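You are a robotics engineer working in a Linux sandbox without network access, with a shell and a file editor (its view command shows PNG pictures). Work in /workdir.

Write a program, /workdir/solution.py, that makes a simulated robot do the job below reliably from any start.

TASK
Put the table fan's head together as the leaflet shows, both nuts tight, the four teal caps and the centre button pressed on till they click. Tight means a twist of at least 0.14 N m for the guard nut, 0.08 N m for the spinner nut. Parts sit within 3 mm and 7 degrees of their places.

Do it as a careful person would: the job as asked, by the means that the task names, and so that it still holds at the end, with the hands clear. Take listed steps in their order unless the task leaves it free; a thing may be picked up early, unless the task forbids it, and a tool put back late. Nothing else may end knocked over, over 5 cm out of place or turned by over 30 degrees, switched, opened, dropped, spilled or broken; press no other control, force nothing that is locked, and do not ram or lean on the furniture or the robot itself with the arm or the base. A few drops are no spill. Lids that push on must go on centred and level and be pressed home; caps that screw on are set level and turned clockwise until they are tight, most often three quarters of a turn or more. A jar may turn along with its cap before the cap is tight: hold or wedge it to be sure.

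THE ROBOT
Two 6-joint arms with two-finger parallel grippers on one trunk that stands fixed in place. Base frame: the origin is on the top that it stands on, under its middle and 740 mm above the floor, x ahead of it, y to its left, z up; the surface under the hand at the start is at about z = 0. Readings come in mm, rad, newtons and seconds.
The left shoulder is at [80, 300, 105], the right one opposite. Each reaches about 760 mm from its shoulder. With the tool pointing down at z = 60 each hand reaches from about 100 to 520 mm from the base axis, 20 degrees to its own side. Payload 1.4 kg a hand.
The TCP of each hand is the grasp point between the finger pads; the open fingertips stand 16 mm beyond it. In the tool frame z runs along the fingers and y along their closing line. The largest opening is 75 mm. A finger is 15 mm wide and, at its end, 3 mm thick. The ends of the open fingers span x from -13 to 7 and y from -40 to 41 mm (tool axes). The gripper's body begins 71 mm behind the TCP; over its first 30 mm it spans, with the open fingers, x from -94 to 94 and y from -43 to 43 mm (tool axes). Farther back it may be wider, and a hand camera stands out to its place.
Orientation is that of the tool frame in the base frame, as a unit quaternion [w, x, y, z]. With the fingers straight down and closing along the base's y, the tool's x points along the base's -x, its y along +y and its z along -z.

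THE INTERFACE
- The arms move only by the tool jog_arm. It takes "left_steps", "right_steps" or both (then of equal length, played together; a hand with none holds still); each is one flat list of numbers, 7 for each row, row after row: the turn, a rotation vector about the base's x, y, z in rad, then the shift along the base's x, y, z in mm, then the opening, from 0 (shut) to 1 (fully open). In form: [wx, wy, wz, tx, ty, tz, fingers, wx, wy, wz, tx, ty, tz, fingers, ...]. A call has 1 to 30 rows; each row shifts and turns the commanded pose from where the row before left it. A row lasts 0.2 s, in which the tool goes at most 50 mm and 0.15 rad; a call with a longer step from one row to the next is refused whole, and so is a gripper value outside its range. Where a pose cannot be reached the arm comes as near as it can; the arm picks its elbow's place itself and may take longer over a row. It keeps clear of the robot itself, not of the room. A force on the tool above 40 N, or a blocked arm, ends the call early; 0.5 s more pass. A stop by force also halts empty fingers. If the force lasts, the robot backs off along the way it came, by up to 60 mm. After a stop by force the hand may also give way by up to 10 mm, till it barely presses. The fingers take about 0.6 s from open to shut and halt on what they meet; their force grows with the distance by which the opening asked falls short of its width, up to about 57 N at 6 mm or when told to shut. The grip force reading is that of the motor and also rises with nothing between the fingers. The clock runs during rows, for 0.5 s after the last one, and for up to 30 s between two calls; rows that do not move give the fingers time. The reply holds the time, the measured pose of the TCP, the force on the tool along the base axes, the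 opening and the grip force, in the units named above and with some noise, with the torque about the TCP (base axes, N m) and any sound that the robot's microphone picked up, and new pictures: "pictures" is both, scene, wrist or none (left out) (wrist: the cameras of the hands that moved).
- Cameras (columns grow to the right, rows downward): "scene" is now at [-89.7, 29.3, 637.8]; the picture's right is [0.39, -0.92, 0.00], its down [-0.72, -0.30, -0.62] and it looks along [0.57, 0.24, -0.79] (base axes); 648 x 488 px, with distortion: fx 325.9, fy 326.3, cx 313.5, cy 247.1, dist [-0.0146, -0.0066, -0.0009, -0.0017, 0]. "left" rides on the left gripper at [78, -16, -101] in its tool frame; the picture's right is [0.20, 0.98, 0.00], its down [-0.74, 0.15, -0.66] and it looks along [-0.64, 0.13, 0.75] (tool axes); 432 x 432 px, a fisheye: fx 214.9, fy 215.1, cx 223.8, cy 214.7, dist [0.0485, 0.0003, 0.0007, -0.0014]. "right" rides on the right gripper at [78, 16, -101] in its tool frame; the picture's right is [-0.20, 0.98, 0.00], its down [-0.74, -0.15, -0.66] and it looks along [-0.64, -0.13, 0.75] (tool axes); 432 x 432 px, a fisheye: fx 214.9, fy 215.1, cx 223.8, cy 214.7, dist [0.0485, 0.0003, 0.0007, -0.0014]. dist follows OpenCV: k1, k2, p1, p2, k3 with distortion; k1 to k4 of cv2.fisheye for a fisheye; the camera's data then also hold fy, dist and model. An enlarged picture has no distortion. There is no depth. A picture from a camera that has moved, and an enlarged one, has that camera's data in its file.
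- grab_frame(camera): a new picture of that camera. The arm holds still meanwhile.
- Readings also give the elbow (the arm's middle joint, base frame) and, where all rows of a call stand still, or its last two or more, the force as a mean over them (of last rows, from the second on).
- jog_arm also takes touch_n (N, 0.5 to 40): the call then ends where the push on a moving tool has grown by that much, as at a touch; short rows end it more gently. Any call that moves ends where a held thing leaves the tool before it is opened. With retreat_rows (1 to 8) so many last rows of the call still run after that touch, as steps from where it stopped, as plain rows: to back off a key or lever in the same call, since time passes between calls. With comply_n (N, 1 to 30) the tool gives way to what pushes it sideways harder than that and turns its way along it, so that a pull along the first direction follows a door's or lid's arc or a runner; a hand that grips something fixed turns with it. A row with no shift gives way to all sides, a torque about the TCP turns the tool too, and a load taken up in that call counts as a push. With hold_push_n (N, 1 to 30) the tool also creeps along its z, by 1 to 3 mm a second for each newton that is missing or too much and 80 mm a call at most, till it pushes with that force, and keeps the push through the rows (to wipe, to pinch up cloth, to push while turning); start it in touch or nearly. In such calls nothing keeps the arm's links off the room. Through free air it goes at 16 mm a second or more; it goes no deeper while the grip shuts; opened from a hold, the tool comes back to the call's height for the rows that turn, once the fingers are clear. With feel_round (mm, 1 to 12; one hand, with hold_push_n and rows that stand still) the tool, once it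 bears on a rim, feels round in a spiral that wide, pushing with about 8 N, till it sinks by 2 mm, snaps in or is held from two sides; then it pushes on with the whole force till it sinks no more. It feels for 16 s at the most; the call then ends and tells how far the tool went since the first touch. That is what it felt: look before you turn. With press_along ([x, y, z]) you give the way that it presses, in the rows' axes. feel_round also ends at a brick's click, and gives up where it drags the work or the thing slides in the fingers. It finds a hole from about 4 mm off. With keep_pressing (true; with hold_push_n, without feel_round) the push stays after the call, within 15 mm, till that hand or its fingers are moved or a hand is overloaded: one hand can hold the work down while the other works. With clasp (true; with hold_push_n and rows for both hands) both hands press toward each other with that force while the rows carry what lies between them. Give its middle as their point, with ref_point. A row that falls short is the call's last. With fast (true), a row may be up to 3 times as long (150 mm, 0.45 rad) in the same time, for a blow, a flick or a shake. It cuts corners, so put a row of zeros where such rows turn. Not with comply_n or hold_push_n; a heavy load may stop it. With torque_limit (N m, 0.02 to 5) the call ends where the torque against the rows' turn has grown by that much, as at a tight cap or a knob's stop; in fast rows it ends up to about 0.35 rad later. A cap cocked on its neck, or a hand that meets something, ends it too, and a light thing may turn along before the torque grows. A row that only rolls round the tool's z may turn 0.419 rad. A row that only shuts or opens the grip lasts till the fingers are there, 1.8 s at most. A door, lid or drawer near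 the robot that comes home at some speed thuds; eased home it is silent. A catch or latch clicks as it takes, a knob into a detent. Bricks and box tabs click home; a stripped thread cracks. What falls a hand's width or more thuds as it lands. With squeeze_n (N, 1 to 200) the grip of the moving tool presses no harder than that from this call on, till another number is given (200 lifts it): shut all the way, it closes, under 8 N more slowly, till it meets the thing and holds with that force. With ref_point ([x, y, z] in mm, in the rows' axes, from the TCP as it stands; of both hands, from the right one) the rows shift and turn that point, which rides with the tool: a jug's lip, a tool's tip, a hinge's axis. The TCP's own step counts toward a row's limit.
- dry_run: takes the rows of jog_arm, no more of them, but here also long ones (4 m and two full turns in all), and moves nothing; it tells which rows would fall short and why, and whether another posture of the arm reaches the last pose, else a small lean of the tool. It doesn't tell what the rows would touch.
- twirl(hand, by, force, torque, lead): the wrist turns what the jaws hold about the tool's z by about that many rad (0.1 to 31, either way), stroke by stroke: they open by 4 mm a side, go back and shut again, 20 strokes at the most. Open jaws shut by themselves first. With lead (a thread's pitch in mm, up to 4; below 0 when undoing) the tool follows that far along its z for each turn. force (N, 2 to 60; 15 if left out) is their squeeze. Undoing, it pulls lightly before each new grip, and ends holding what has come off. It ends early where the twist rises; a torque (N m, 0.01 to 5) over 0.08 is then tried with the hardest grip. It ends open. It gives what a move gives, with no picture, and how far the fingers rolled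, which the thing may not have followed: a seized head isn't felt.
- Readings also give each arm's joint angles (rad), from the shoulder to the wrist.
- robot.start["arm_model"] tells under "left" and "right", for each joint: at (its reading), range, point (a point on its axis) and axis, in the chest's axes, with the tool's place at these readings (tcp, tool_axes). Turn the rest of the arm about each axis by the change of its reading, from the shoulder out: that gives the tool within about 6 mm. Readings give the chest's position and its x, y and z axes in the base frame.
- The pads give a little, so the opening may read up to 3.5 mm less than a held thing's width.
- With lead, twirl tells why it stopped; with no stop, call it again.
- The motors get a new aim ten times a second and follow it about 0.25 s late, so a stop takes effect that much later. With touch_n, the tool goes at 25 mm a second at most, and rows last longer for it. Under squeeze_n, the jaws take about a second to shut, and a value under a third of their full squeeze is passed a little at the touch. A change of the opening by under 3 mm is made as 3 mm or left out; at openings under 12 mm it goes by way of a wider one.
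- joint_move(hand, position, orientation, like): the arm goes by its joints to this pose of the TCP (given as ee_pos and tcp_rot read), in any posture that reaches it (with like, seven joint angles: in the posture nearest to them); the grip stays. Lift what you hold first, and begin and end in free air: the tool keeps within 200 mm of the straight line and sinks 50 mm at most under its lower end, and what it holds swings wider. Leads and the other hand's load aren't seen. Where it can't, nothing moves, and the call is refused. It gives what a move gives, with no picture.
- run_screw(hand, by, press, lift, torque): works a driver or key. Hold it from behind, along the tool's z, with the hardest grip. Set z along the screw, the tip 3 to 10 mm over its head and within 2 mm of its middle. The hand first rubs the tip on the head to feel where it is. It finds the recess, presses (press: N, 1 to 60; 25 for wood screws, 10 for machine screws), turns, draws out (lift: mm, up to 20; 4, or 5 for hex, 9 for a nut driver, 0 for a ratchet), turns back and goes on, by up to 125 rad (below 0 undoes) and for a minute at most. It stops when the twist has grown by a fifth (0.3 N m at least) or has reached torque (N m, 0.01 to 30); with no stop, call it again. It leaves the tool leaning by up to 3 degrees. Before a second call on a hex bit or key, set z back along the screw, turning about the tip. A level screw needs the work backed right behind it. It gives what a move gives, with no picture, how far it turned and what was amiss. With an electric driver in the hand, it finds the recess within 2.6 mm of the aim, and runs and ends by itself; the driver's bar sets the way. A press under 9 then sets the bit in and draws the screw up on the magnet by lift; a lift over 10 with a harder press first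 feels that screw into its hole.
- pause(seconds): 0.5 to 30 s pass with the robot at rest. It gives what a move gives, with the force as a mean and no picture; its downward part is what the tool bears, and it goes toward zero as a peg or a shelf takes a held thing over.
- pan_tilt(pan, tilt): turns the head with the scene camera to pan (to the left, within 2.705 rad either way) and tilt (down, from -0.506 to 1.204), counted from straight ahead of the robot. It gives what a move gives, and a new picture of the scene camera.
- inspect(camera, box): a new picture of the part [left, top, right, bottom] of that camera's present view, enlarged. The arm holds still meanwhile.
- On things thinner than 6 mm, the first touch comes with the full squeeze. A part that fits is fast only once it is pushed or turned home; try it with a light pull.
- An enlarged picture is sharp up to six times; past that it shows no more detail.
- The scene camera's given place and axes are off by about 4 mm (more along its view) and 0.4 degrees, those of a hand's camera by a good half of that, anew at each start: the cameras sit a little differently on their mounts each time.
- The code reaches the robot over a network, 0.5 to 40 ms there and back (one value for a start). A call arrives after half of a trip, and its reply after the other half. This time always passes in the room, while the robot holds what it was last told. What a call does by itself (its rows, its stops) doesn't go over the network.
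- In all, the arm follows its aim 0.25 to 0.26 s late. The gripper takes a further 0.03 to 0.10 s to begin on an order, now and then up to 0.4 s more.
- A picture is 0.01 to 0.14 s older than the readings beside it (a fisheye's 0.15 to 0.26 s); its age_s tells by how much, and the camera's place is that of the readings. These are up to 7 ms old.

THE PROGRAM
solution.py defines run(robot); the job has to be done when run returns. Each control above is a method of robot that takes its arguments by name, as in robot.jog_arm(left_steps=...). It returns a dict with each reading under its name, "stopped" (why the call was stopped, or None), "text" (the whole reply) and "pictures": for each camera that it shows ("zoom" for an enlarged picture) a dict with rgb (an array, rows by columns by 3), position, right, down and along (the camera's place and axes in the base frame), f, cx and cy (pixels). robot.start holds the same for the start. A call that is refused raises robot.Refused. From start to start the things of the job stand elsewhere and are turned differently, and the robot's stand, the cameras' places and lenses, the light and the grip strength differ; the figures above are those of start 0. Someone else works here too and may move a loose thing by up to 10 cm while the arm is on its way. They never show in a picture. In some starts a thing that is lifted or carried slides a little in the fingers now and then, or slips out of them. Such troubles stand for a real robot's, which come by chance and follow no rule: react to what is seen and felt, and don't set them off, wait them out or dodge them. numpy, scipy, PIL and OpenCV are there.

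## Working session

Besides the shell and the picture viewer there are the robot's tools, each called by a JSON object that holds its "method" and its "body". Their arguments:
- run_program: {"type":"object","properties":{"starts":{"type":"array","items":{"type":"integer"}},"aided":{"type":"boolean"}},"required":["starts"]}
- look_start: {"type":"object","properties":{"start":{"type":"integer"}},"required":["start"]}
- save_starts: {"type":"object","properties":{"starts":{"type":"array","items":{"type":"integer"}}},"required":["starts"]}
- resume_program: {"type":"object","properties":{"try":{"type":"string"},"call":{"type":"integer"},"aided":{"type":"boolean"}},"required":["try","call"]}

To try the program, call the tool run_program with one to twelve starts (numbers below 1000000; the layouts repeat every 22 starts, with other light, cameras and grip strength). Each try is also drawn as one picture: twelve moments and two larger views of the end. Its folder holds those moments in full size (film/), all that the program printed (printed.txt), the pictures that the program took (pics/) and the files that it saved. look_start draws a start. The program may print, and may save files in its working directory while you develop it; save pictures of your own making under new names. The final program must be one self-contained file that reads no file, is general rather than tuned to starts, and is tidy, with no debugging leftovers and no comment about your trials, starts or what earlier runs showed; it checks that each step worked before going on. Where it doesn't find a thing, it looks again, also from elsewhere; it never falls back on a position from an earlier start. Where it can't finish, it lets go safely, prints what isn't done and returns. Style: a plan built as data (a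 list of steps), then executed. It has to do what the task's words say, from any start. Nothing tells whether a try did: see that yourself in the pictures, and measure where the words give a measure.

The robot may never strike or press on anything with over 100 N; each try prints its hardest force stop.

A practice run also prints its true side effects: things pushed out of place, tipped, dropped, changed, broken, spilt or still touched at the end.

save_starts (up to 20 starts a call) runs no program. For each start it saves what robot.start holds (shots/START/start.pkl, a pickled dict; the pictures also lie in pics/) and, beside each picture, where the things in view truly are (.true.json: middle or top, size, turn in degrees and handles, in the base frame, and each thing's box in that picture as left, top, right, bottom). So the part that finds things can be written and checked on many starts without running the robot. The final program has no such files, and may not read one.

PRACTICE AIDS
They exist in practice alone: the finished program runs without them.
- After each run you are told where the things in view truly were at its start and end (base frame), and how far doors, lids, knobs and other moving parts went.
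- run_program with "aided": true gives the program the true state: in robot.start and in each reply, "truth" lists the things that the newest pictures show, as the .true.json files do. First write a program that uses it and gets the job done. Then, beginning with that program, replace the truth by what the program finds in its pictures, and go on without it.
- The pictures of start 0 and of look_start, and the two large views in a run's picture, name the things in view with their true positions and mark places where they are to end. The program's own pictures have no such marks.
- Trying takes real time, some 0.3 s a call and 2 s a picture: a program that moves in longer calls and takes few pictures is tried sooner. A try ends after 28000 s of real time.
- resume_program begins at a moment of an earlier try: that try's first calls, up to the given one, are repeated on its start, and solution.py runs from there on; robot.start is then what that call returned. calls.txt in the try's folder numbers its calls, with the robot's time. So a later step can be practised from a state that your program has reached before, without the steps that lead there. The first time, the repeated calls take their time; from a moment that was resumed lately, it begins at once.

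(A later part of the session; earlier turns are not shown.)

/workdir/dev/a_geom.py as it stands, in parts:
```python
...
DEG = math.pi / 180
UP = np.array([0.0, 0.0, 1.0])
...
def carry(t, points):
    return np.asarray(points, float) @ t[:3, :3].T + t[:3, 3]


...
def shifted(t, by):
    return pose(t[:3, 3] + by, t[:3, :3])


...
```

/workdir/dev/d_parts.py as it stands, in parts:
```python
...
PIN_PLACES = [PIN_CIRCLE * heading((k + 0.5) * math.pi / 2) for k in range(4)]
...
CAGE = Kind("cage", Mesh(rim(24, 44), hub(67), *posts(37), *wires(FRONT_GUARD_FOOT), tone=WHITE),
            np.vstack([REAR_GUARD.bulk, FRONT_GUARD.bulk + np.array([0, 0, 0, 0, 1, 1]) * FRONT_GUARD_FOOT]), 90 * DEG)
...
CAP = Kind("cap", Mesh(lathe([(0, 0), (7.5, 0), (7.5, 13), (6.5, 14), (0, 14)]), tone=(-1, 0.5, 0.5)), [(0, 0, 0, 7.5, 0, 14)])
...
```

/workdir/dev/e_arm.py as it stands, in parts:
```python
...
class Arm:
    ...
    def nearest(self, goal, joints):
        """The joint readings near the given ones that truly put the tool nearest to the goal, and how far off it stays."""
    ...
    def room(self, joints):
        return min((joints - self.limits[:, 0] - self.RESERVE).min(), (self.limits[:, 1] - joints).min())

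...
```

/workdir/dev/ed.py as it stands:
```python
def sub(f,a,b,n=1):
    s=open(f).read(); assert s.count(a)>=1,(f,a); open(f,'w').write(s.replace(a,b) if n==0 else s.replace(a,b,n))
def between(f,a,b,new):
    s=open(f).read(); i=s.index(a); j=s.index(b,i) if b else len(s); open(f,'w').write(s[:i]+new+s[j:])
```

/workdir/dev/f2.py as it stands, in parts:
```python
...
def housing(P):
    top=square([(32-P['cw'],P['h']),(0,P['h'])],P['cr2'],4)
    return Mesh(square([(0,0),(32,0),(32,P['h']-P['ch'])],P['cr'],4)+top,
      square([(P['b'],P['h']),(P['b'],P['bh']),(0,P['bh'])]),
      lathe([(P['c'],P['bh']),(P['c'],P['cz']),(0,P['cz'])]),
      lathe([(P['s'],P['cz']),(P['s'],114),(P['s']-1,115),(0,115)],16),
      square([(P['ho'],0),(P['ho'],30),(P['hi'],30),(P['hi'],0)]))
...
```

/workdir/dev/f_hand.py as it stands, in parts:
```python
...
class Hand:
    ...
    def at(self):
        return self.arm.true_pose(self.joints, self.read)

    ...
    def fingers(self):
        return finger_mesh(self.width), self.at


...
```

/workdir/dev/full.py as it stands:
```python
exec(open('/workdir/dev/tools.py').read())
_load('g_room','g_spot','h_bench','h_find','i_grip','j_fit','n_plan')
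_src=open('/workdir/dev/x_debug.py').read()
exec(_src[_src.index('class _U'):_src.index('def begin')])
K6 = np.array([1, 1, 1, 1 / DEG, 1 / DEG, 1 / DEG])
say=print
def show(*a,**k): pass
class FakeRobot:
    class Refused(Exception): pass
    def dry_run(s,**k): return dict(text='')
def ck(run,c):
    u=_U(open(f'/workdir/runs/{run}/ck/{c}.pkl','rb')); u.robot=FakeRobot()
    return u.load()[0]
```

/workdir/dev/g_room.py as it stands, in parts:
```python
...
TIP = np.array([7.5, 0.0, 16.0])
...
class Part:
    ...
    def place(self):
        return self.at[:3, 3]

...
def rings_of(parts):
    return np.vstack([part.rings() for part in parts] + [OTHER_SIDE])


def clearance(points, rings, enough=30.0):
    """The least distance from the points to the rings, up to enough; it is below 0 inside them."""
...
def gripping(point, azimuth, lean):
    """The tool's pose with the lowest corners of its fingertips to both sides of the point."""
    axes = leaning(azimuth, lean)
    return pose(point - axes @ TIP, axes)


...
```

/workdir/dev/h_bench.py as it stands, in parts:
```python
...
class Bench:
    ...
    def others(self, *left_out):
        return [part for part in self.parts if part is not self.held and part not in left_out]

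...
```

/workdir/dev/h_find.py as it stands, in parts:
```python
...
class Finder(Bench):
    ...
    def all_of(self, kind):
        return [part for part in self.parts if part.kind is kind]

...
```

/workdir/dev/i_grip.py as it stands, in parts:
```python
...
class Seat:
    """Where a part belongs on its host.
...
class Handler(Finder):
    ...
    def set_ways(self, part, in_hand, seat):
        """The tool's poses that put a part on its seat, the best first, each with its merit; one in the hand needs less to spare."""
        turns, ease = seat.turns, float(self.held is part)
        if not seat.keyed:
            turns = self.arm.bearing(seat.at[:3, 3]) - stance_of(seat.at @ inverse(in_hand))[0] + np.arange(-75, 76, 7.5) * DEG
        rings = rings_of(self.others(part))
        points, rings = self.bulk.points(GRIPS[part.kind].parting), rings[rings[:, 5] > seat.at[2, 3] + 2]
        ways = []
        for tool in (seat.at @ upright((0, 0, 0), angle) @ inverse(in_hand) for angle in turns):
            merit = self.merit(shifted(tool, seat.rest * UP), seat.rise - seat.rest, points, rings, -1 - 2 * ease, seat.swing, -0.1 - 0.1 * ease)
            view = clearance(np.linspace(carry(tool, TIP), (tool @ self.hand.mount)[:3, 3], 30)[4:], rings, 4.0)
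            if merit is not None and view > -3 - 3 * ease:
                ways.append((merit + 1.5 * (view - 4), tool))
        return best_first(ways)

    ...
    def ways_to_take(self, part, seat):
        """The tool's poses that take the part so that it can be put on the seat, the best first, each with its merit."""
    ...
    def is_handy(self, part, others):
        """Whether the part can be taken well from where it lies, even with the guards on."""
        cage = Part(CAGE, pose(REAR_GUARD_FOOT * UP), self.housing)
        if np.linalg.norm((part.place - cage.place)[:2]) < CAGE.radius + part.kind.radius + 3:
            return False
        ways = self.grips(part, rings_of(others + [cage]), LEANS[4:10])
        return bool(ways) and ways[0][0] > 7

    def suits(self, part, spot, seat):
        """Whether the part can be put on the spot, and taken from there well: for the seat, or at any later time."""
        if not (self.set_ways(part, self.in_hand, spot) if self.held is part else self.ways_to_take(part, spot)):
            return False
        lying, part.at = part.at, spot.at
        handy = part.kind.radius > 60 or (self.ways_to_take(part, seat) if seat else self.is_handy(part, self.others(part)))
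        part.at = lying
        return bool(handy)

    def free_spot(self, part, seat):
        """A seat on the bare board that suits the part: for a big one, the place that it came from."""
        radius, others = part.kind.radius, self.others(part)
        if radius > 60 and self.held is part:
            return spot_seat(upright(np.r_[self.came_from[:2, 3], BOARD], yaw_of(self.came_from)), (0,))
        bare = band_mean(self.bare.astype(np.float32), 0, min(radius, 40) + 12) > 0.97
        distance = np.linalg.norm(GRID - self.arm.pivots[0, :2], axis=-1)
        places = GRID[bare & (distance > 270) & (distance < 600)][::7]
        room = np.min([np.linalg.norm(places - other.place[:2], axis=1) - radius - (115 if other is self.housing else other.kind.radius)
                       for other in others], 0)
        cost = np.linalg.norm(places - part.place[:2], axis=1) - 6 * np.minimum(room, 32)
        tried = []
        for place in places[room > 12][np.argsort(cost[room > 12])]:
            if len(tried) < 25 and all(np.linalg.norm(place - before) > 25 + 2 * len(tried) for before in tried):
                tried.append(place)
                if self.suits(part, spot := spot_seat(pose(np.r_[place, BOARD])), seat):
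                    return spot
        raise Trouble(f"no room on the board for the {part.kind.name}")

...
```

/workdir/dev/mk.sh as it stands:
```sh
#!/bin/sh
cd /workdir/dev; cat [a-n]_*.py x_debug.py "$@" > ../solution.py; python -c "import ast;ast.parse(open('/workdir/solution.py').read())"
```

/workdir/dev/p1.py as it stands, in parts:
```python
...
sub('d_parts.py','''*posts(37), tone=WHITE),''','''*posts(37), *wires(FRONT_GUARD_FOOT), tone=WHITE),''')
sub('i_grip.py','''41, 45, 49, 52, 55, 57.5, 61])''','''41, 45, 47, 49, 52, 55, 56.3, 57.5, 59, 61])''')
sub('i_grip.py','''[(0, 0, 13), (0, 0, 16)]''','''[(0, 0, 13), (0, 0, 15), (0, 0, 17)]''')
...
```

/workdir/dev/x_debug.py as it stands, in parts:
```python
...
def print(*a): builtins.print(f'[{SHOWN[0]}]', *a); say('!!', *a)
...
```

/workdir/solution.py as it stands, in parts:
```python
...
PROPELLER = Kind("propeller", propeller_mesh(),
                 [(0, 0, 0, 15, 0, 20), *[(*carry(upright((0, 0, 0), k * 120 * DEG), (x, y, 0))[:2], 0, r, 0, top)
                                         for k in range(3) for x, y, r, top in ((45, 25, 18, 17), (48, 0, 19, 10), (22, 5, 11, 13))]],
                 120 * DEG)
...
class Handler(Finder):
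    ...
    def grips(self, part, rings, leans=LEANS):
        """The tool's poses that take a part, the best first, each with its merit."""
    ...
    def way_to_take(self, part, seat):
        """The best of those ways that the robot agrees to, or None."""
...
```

```bash
cd /workdir/dev; grep -h -m1 'tighten the guard nut' -A8 ../runs/04[67]_*/log.txt | grep stroke | awk '{print $6,$7}' | sort -u | awk 'NR%3==1' | tr '\n' ' '; echo; cat > u9.py <<'E'
exec(open('full.py').read())
b=ck('047_start2',734); rear=b.all_of(CAGE)[0]; cap=b.all_of(CAP)[0]
h0=b.housing.at
for dx in (0,8,14):
  b.housing.at=shifted(h0,np.array([dx,0,0.]))
  seat=Seat(rear, PIN_PLACES[3] + 37 * UP, [(11, 0.6)],rest=1.4); print(seat.at[:3,3])
  rings=rings_of([p for p in b.parts if p.kind is not CAP]); bulk=b.bulk
  for lean in (45,47,49,52,55,57.5):
    row=[]
    for az in np.arange(-20,26,7.5):
        tool=gripping(seat.at[:3,3]+10.8*UP,az*DEG,lean*DEG)
        j,off=b.arm.nearest(tool,b.arm.home); j2,off2=b.arm.nearest(shifted(tool,17.6*UP),b.arm.home)
        if off>0.1 or off2>.1: row.append('       -        '); continue
        view = clearance(np.linspace(carry(tool, TIP), (tool @ b.hand.mount)[:3, 3], 30)[4:], rings, 4.0)
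        f=bulk.fingers+np.sign(bulk.fingers[:,1:2])*[0,10.5,0]
        row.append(f'{min(b.arm.room(j),b.arm.room(j2))*100:3.0f}{clearance(carry(tool,f),rings):5.1f}{clearance(carry(tool,bulk.body),rings):4.0f}{view:4.0f}')
    print(f'{lean:4.1f}','|'.join(row))
print('    ','|'.join(f'{a:16.1f}' for a in np.arange(-20,26,7.5)))
E
python u9.py
```

```text
[489.10 86.05 [489.93 85.32 [497.78 99.27 [498.87 108.42 [500.05 110.19 [500.38 102.15 [500.56 111.14 [502.17 100.89 [502.38 100.54 [502.71 100.95 [502.77 106.72 [503.60 104.81 [503.87 97.56 [504.15 105.79 [504.33 100.11 [504.99 101.03 [505.33 97.40 [505.63 95.77 [505.74 97.24 [508.22 102.07 [511.80 95.16 [512.38 108.75 [512.75 108.53 [516.21 105.81 [516.52 106.28 [516.81 107.55 [518.27 99.19 [521.26 109.66 [521.42 93.86 [521.49 92.92 [521.97 93.72 [523.02 105.46 
[587.48  28.15 110.  ]
45.0  22  1.5   4  -6| 17  0.8   9  -4|  5  0.3  15  -2|       -        |       -        |       -        |       -        
47.0  34  0.9   1  -8| 30  0.3   5  -6| 20 -0.1  13  -3|  3 -0.6  17  -1|       -        |       -        |       -        
49.0  45  0.4  -3  -9| 40 -0.2   3  -7| 32 -0.4  10  -4| 19 -0.9  13  -2| -9 -0.9  22   2|       -        |       -        
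52.0  58 -0.2  -8 -12| 54 -1.0  -1  -9| 47 -1.0   5  -6| 35 -1.3   7  -2| 17 -1.2  19   1|       -        |       -        
55.0  69 -0.8 -11 -13| 65 -1.8  -4 -10| 59 -1.8   2  -7| 49 -1.8   4  -4| 33 -1.8  16  -0|  6 -1.8  -1   4|       -        
57.5  78 -1.3  -6 -15| 74 -2.4  -6 -12| 68 -2.5   2  -9| 58 -2.5   3  -5| 44 -2.5  15  -1| 22 -2.0  -4   4|       -        
[595.48  28.15 110.  ]
45.0  12  1.5   4  -6|  5  0.8   9  -4|-13  0.3  15  -2|       -        |       -        |       -        |       -        
47.0  27  0.9   1  -8| 21  0.3   5  -6| 10 -0.1  13  -3|-15 -0.6  17  -1|       -        |       -        |       -        
49.0  38  0.4  -3  -9| 33 -0.2   3  -7| 24 -0.4  10  -4|  9 -0.9  13  -2|       -        |       -        |       -        
52.0  52 -0.2  -8 -12| 48 -1.0  -1  -9| 40 -1.0   5  -6| 28 -1.3   7  -2|  7 -1.2  19   1|       -        |       -        
55.0  64 -0.8 -11 -13| 60 -1.8  -4 -10| 54 -1.8   2  -7| 43 -1.8   4  -4| 26 -1.8  17  -0| -8 -1.8  -1   4|       -        
57.5  73 -1.3  -6 -15| 69 -2.4  -6 -12| 63 -2.5   2  -9| 53 -2.5   3  -5| 38 -2.5  15  -1| 13 -2.0  -4   4|       -        
[601.48  28.15 110.  ]
45.0   3  1.5   4  -6| -7  0.8   9  -4|       -        |       -        |       -        |       -        |       -        
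47.0  20  0.9   1  -8| 14  0.3   5  -6|  1 -0.1  13  -3|       -        |       -        |       -        |       -        
49.0  32  0.4  -3  -9| 27 -0.2   3  -7| 18 -0.4  10  -4| -1 -0.9  13  -2|       -        |       -        |       -        
52.0  48 -0.2  -8 -12| 43 -1.0  -1  -9| 35 -1.0   5  -6| 22 -1.3   7  -2| -3 -1.2  19   1|       -        |       -        
55.0  60 -0.8 -11 -13| 56 -1.8  -4 -10| 49 -1.8   2  -7| 38 -1.8   4  -4| 20 -1.8  17  -0|       -        |       -        
57.5  69 -1.3  -6 -15| 66 -2.4  -6 -12| 59 -2.5   2  -9| 49 -2.5   3  -5| 33 -2.5  15  -1|  5 -2.0  -3   4|       -        
                -20.0|           -12.5|            -5.0|             2.5|            10.0|            17.5|            25.0
```

```bash
cd /workdir/dev; cat > p2.py <<'E'
exec(open('ed.py').read())
sub('i_grip.py','''points, rings, -1 - 2 * ease, seat.swing''','''points, rings, -1.8 - 2 * ease, seat.swing''')
sub('i_grip.py','''view > -3 - 3 * ease''','''view > -4.5 - 3 * ease''')
sub('i_grip.py','''        handy = part.kind.radius > 60 or (self.ways_to_take(part, seat) if seat else self.is_handy(part, self.others(part)))
''','''        handy = part.kind.radius > 60 or self.is_handy(part, self.others(part)) and (seat is None or self.ways_to_take(part, seat))
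''')
sub('i_grip.py','''        cost = np.linalg.norm(places - part.place[:2], axis=1) - 6 * np.minimum(room, 32)
''','''        cost = np.linalg.norm(places - (self.came_from if self.held is part else part.at)[:2, 3], axis=1) - 6 * np.minimum(room, 32)
''')
sub('i_grip.py','''"""Whether the part can be put on the spot, and taken from there well: for the seat, or at any later time."""''','''"""Whether the part can be put on the spot, and taken from there well, also for the seat if one is given."""''')
E
python p2.py; cat h_find.py g_spot.py; grep -h -B3 -A12 'left the tool' ../runs/04[67]_*/log.txt | grep -E 'left the|lying|shut|bring|spot|found' | cut -c1-150 | head -40
```

```text
# ---------------------------------------------------------------- finding the parts

COUNTS = {REAR_GUARD: 1, FRONT_GUARD: 1, PROPELLER: 1, GUARD_NUT: 1, BUTTON: 1, SPINNER_NUT: 1, CAP: 4, STAND: 1, SPACER: 1}
LOOKOUTS = [(490, -8), (340, -20), (200, -50), (170, -12)]
SPARE_LOOKOUTS = [(340, 2), (470, -22), (420, -35), (270, -35), (180, -70), (180, 15), (490, 3)]
CALIBRATION_STANCES = [(-110, 100, 165, 0, 25), (-10, 0, 160, 0, 35), (0, 0, 145, 40, 35), (0, 0, 145, -40, 35), (0, 0, 180, 0, 50),
                       (-45, 0, 130, 0, 18), (65, -15, 170, 15, 45), (-75, 40, 100, -30, 25), (-60, -50, 130, 35, 28)]
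UNCALIBRATED = (10, 10, 10, 0.1, 0.1, 0.1)
DEPTHS = (0, -0.03, 0.03, -0.06, 0.06)


class Finder(Bench):
    """Finds the parts, and the arm's own errors."""

    def __init__(self, robot):
        super().__init__(robot)
        self.bare = np.zeros(GRID.shape[:2], bool)

    def all_of(self, kind):
        return [part for part in self.parts if part.kind is kind]

    def charts(self, lookouts):
        """A chart from each lookout (distance from the arm's base, bearing in degrees) that the hand can get to."""
        hand = self.hand
        for distance, bearing in lookouts:
            distance = np.clip(distance, 170, 490)
            height, lean = (np.interp(distance, (170, 200, 340, 490), row) for row in ((150, 168, 168, 175), (5, 10, 10, 30)))
            hand.opening = 0.0
            try:
                self.travel(gripping(np.r_[self.arm.pivots[0, :2], height] + distance * heading(bearing * DEG), bearing * DEG, lean * DEG))
            except Trouble as trouble:
                say('lookout', distance, bearing, trouble)
                continue
            chart = Chart(hand.frame(), carry(hand.at, finger_mesh(hand.width).points).reshape(2, -1, 3))
            show(chart.view, [part.screen for part in self.parts], f'lookout {distance:.0f} {bearing:.0f}')
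            yield chart

    def find_housing(self):
        for chart in self.charts([(300, -15)] + LOOKOUTS + SPARE_LOOKOUTS):
            for score, place in chart.spots(HOUSING, 3):
                part = Part(HOUSING, pose(place))
                guesses = [at for start in deepened(part.at, chart.view.eye, DEPTHS) for at in turned(start, HOUSING, 12)]
                fit, _ = self.sight(part, 40, UNCALIBRATED, guesses)
                say('housing', f'{score:.2f} {fit.quality:.2f}', place, fit.at[:3, 3], yaw_of(fit.at) / DEG)
                if fit.quality > LOOKS[HOUSING].trusted:
                    part.at = upright(np.r_[fit.at[:2, 3], BOARD], yaw_of(fit.at))
                    self.housing, self.parts = part, [part]
                    return
        raise Trouble("the housing is not to be seen")

    def find_fingers(self):
        """Corrects the camera's mount by where the fingers show in its pictures; tells whether they did."""
        hand, mesh, sigma = self.hand, finger_mesh(self.hand.width), (3, 3, 3, 1e-5, 1e-5, 1e-5)
        tips = [carry(hand.at, [(x, side * (hand.width / 2 + 3), z) for x in (-20, 7) for z in (-20, 16)]) for side in (-1, 1)]
        both, *each = [hand.zoom(points) for points in (np.vstack(tips), *tips)]
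        fit = locate(both, mesh, deepened(hand.at, both.eye, (0, -0.02, 0.02)), 6, sigma)
        fit = refine(each, mesh, fit.at, hand.at, sigma, reaches=(8, 6, 4, 3))
        for view in each: show(view, [(mesh, fit.at)], "fingers", fit)
        say('fingers', f'{fit.quality:.2f}', gap(fit.at, hand.at)[:3])
        if fit.quality > 0.35:
            hand.mount = inverse(fit.at) @ both.camera
        return fit.quality > 0.35

    def calibrate(self):
        """Learns the arm's errors from the housing, seen in several postures."""
        hand, housing, fingers_found = self.hand, self.housing, False
        out, hand.opening = heading(self.arm.bearing(housing.place)), FULL_OPENING
        for along, beside, height, swing, lean in CALIBRATION_STANCES:
            point = housing.place + along * out + beside * np.cross(UP, out) + height * UP
            try:
                self.travel(gripping(point, self.arm.bearing(point) + swing * DEG, lean * DEG))
            except Trouble as trouble:
                say('stance', trouble)
                continue
            fingers_found = fingers_found or self.find_fingers()
            learnt = len(self.arm.sightings)
            guesses = deepened(housing.at, (hand.at @ hand.mount)[:3, 3], DEPTHS if learnt < 3 else (0,))
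            fit, view = self.sight(housing, 6 if learnt >= 3 else 16 if learnt else 30, UNCALIBRATED, guesses)
            say(' cal', f'{fit.quality:.2f}', gap(fit.at, housing.at) * K6)
            if fit.quality > 0.45:
                self.arm.learn(view.joints, view.read, fit, housing.at)
        if len(self.arm.sightings) < 6 or not fingers_found:
            raise Trouble("too few pictures show the housing and the fingers clearly")
        housing.at = self.arm.anchor() @ housing.at

    def is_taken(self, part):
        """Whether another known thing stands where this one is thought to be."""
        middle = part.ball[0][None]
        for other in self.others(part):
            if {part.kind, other.kind} not in ({BUTTON, STAND}, {SPACER, PEG}):
                rings = other.rings()
                rings = rings[rings[:, 4] < BOARD + 40] * [1, 1, 0, 1, 0, 1] + [0, 0, 0, 0, 0, 30]
                if clearance(middle, rings) < 0.6 * min(part.kind.radius, 20):
                    return True
        return False

    def recognise(self, part, chart, near=None):
        """Looks for the part in the chart, wherever no other known thing stands; tells whether it was found."""
        spots = chart.spots(part.kind)
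        if near is not None:
            spots.append((0.51, np.r_[near[:2], BOARD]))
            spots.sort(key=lambda spot: np.linalg.norm(spot[1] - near) / 400 - spot[0])
        tried = 0
        for score, place in spots:
            part.at = pose(place)
            if tried < 3 and not self.is_taken(part):
                tried += 1
                say('spot', part.kind.name, f'{score:.2f}', place)
                if (self.sight_lying(part, 6 + 0.15 * part.kind.radius) or score > 0.5 and self.sight_tipped(part)) and not self.is_taken(part):
                    return True
        return False

    def sight_tipped(self, part):
        """Finds a small part that lies tipped at about its place; tells whether it did."""
        if part.kind not in (BUTTON, CAP, SPINNER_NUT):
            return False
        middle, centred = part.ball[0], pose(-UP * part.kind.height / 2)
        guesses = [pose(middle, turn(heading(way) * tilt * DEG)) @ centred
                   for tilt in (25, 45, 65, 90) for way in np.arange(12) * 30 * DEG]
        fit, _ = self.sight(part, 14, TIPPED, guesses, level=True)
        say(' tipped', f'{fit.quality:.2f}', fit.count, fit.at[:3, 3], tilt_of(fit.at) / DEG)
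        if fit.quality < LOOKS[part.kind].trusted + 0.1 or fit.count < 25:
            return False
        part.at = fit.at
        return True

    def missing(self):
        return [kind for kind, count in COUNTS.items() if len(self.all_of(kind)) < count]

    def survey(self):
        """Finds all the parts, and the bare stretches of the board."""
        for number, chart in enumerate(self.charts(LOOKOUTS + SPARE_LOOKOUTS), 1):
            self.bare |= chart.bare > 0.5
            for kind in self.missing():
                while kind in self.missing() and self.recognise(part := Part(kind, np.eye(4)), chart):
                    self.parts.append(part)
            if number >= len(LOOKOUTS) and set(self.missing()) <= {STAND}:
                return
        raise Trouble("not to be seen: " + ", ".join(kind.name for kind in self.missing() if kind is not STAND))

    def search(self, part):
        """Finds a part again that is not where it was."""
        last = part.at
        distance, bearing = np.linalg.norm((part.place - self.arm.pivots[0])[:2]), self.arm.bearing(part.place) / DEG
        nearby = [(distance - 30, bearing), (distance - 110, bearing + 12), (distance + 30, bearing - 12)]
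        for chart in self.charts(nearby + LOOKOUTS + SPARE_LOOKOUTS):
            if self.recognise(part, chart, last[:3, 3]):
                return
            part.at = last
        raise Trouble(f"the {part.kind.name} is not to be seen")


# ---------------------------------------------------------------- spotting things from afar

CELL = 2.0
GRID = np.stack(np.meshgrid(np.arange(0, 1000, CELL), np.arange(-200, 560, CELL), indexing="ij"), -1)


class Look:
    """How a kind shows: its tint against the board (log ratios of red and of blue to green, and of the brightness),
    the bands that bear it (inner and outer radius, height), the quality of a fit that can be trusted, and the heights
    over the board at which it may stand."""

    def __init__(self, tint, bands, trusted=0.5, feet=(0.0,)):
        self.tint, self.bands, self.trusted, self.feet = np.array(tint), bands, trusted, feet

    def likeness(self, tints):
        """How far each tint is this one's, from 0 to 1."""
        strength = math.hypot(*self.tint[:2])
        spread = np.array([0.04 + 0.2 * strength] * 2 + [0.25 + 0.4 * strength])
        own, tints = self.tint / spread, tints / spread
        share = np.clip(tints @ own / (own @ own), 0, 1.3)
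        return (np.minimum(share, 1) ** 2 * np.exp(-((tints - share[..., None] * own) ** 2).sum(-1) / 2)).astype(np.float32)


LOOKS = {
    HOUSING: Look((0.19, -0.05, 0.55), [(12, 28, 62)]),
    REAR_GUARD: Look((0.12, 0.04, 0.5), [(78, 82, 29), (17, 26, 3)]),
    FRONT_GUARD: Look((0.12, 0.04, 0.5), [(78, 82, 5), (9, 21, 42)]),
    PROPELLER: Look((-0.42, 0.42, 0.13), [(5, 14, 20), (28, 56, 9)]),
    GUARD_NUT: Look((0.11, 0.09, 0.26), [(12, 18, 12)], 0.38),
    SPINNER_NUT: Look((0.72, -0.62, 0.13), [(0, 10, 13)]),
    BUTTON: Look((0.36, -0.73, 0.39), [(0, 14, 13)]),
    STAND: Look((0.37, -0.28, 0.34), [(8, 12, 8)]),
    CAP: Look((-0.62, 0.06, 0.05), [(0, 5.5, 12)]),
    SPACER: Look((0.12, 0.08, -0.6), [(0, 6, 6)], 0.4, (PEG_SHOULDER, 0.0)),
}


def tints_of(rgb, blur):
    red, green, blue = np.moveaxis(np.log(cv2.GaussianBlur(rgb.astype(np.float32), (0, 0), blur) + 4), -1, 0)
    return np.dstack([red - green, blue - green, (red + green + blue) / 3])


def band_mean(image, inner, outer):
    span = np.arange(-math.ceil(outer / CELL), math.ceil(outer / CELL) + 1) * CELL
    radius = np.hypot(*np.meshgrid(span, span))
    kernel = ((radius >= inner) & (radius <= outer)).astype(np.float32)
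    return cv2.filter2D(image, -1, kernel / kernel.sum(), borderType=cv2.BORDER_CONSTANT)


class Chart:
    """A wide view, laid out on level grids. fingers holds the points of each finger."""

    RANGE = 440.0

    def __init__(self, view, fingers):
        self.view, self.levels = view, {}
        pixels = np.dstack(np.indices(view.rgb.shape[:2])[::-1])
        self.free = view.shows(pixels).astype(np.uint8)
        for finger in view.pixels(fingers):
            cv2.fillConvexPoly(self.free, cv2.convexHull(finger.astype(np.int32)), 0)
            self.free[int(np.percentile(finger[:, 1], 80)):] = 0
        self.free = cv2.erode(self.free, np.ones((7, 7), np.uint8)).astype(np.float32)
        self.near = np.linalg.norm(GRID - view.eye[:2], axis=-1) < self.RANGE
        ground = np.linalg.norm(view.on_level(pixels, BOARD) - view.eye, axis=-1) < self.RANGE
        tints = tints_of(view.rgb, 2.5)[ground & (self.free > 0)]
        board = np.median(tints[np.argsort(tints[:, 0] + tints[:, 1])[:len(tints) // 5]], 0)
        board = np.median(tints[np.abs(tints - board)[:, :2].max(1) < 0.08], 0)
        self.tints = tints_of(view.rgb, 0.7) - board
        self.bare = (np.abs(self.laid(tints_of(view.rgb, 1.7) - board, BOARD)[..., :2]).max(-1) < 0.07) * self.seen(BOARD)

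    def laid(self, image, z):
        if z not in self.levels:
            self.levels[z] = self.view.pixels(np.dstack([GRID, np.full(GRID.shape[:2], z)]))
        return sample(image, self.levels[z])

    def seen(self, z):
        return self.laid(self.free, z) * self.near

    def spots(self, kind, most=8):
        """The likeliest places of things of this kind, on or next to the board, each with its score."""
        look = LOOKS[kind]
        like, foot = look.likeness(self.tints) * self.free, BOARD + look.feet[0]
        score = 1.0
        for inner, outer, height in look.bands:
            seen = band_mean(self.seen(foot + height), inner, outer)
            score = score * band_mean(self.laid(like, foot + height) * self.near, inner, outer).clip(0) / np.maximum(seen, 0.75)
        around = np.minimum(self.laid(like, foot), self.laid(like, foot + look.bands[0][2]))
        edge = max(outer for _, outer, _ in look.bands) * 1.15 + 4
        score = score ** (1 / len(look.bands)) - band_mean(around, edge, edge + 8)
        score *= np.minimum(band_mean(self.bare, kind.radius, kind.radius + 24) / 0.15, 1) * (GRID[..., 1] > OWN_SIDE)
        found = []
        while len(found) < most and score.max() > 0.3:
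            cell = np.unravel_index(np.argmax(score), score.shape)
            found.append((float(score[cell]), np.r_[GRID[cell], foot]))
            score[np.linalg.norm(GRID - GRID[cell], axis=-1) < min(1.8 * kind.radius, 45) + 3] = 0
        return found
[56]  shut t135 tip [704.24 154.06 46.67] az-13.3 lean52.1 w4.6 g59.9 F [0.05 -0.15 -0.04] M [0.00 0.01 -0.01]
[57] bring [-12.95 52.25] [0.38 -0.11 2.16 0.17 1.68 0.10]
[57]    >> ['stopped in row 5 (left hand): the held thing left the tool; the commanded pose is now the measured one']
[57] !! put the rear guard on: the arm was stopped: stopped in row 5 (left hand): the held thing left the tool
[58] spot rear guard 0.85 [762.00 90.00 11.00]
[60]  lying rear guard 0.72 652 [761.12 89.60 10.39] [-0.88 -0.40 -0.61 0.05 -0.01 0.49]
[62]  lying rear guard 0.78 426 [762.16 92.95 9.45] [1.04 3.35 -0.94 0.23 0.04 0.10]
[64]  lying rear guard 0.71 483 [762.06 92.21 10.18] [-0.11 -0.74 0.72 0.10 0.04 -0.07]
[64]  shut t163 tip [697.48 156.65 46.52] az-12.8 lean52.0 w4.6 g60.0 F [-0.34 -0.02 -0.11] M [0.03 -0.02 -0.02]
[65] bring [-12.51 52.24] [0.38 -0.11 2.16 0.17 1.69 0.11]
[185]  lying front guard 0.68 352 [154.84 98.81 10.82] [0.17 0.19 -0.19 -0.55 0.27 0.10]
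[185]  shut t908 tip [155.55 100.29 46.41] az-79.8 lean32.8 w42.9 g35.8 F [-0.20 0.07 -0.09] M [0.00 -0.01 -0.04]
[185]    >> ['stopped in row 4 (left hand): the held thing left the tool; the commanded pose is now the measured one']
[185] !! put the front guard on: the arm was stopped: stopped in row 4 (left hand): the held thing left the tool
[186] spot front guard 0.64 [154.00 102.00 11.00]
[188]  lying front guard 0.73 601 [153.26 102.36 11.28] [-0.74 0.36 0.28 -0.64 0.49 3.81]
[190]  lying front guard 0.70 354 [154.00 101.98 11.05] [0.74 -0.38 -0.23 -0.62 0.11 -0.03]
[192]  lying front guard 0.73 335 [154.92 102.17 10.81] [0.92 0.19 -0.24 -0.60 0.31 0.06]
[192]  shut t928 tip [155.48 102.17 47.71] az-49.6 lean33.0 w42.4 g34.8 F [-0.13 -0.23 0.16] M [-0.03 0.00 0.00]
[193] bring [-52.40 32.53] [0.36 0.55 1.01 1.05 1.28 -0.48]
[136]  shut t538 tip [361.23 274.51 12.56] az-5.0 lean36.6 w24.6 g26.5 F [-0.09 -0.03 0.05] M [-0.02 -0.02 0.02]
[137] bring [21.76 36.56] [0.51 0.62 1.02 1.09 2.03 0.80]
[137]    >> ['heard: thud', 'stopped in row 10 (left hand): the held thing left the tool; the commanded pose is now the measured one']
[137] !! start the spinner nut: the arm was stopped: stopped in row 10 (left hand): the held thing left the tool
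[138] spot spinner nut 0.96 [378.00 266.00 11.00]
[140]  lying spinner nut 0.85 244 [378.60 266.55 12.03] [0.60 0.55 1.03 0.04 0.08 15.02]
[142]  lying spinner nut 0.81 303 [380.15 266.87 11.35] [1.55 0.32 -0.68 -0.05 -0.00 -0.23]
[144]  lying spinner nut 0.75 410 [380.00 266.54 11.34] [-0.15 -0.33 -0.00 -0.04 0.07 0.35]
[144]  shut t562 tip [379.34 265.88 14.10] az-5.8 lean36.9 w24.6 g27.3 F [-0.17 0.02 -0.35] M [0.01 0.01 0.05]
[145] bring [21.76 36.90] [0.51 0.63 1.00 1.11 2.04 0.80]
[224] bring [-24.38 32.89] [0.43 0.51 1.07 0.97 1.61 0.02]
[224]    >> ['heard: thud', 'stops so far: 1', 'stopped in row 14 (left hand): the held thing left the tool; the commanded pose is now the measured on
[224] !! press the centre button on: the arm was stopped: stopped in row 14 (left hand): the held thing left the tool
[225] spot button 0.98 [302.00 248.00 11.00]
[226]  lying button 0.90 269 [302.55 247.31 11.67] [0.55 -0.69 0.67 0.02 -0.20 0.86]
```

```bash
cd /workdir/dev; sh mk.sh; python -c "import ast;ast.parse(open('../solution.py').read())"; cat > u10.py <<'E'
exec(open('full.py').read())
c=[int(l.split('call ')[1].split()[0]) for l in open('/workdir/runs/047_start28/log.txt') if '== put the prop' in l][1]
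b=ck('047_start28',c); p=b.all_of(PROPELLER)[0]
seat=Seat(b.housing, 87 * UP, [(28, 0.6)]); a=p.at
for dx in (0,5,10,15):
    p.at=shifted(a,np.array([dx,0,1.3])); print(dx,len(b.grips(p,rings_of(b.others(p))))); b.way_to_take(p,seat)
E
python u10.py
```

```text
0 9
way propeller merit 12.4 [-2.66 57.5 ] elbow 0.65 z 15.0
5 2
way propeller merit 4.7 [-2.64 57.5 ] elbow 0.54 z 15.0
10 0
15 0
```

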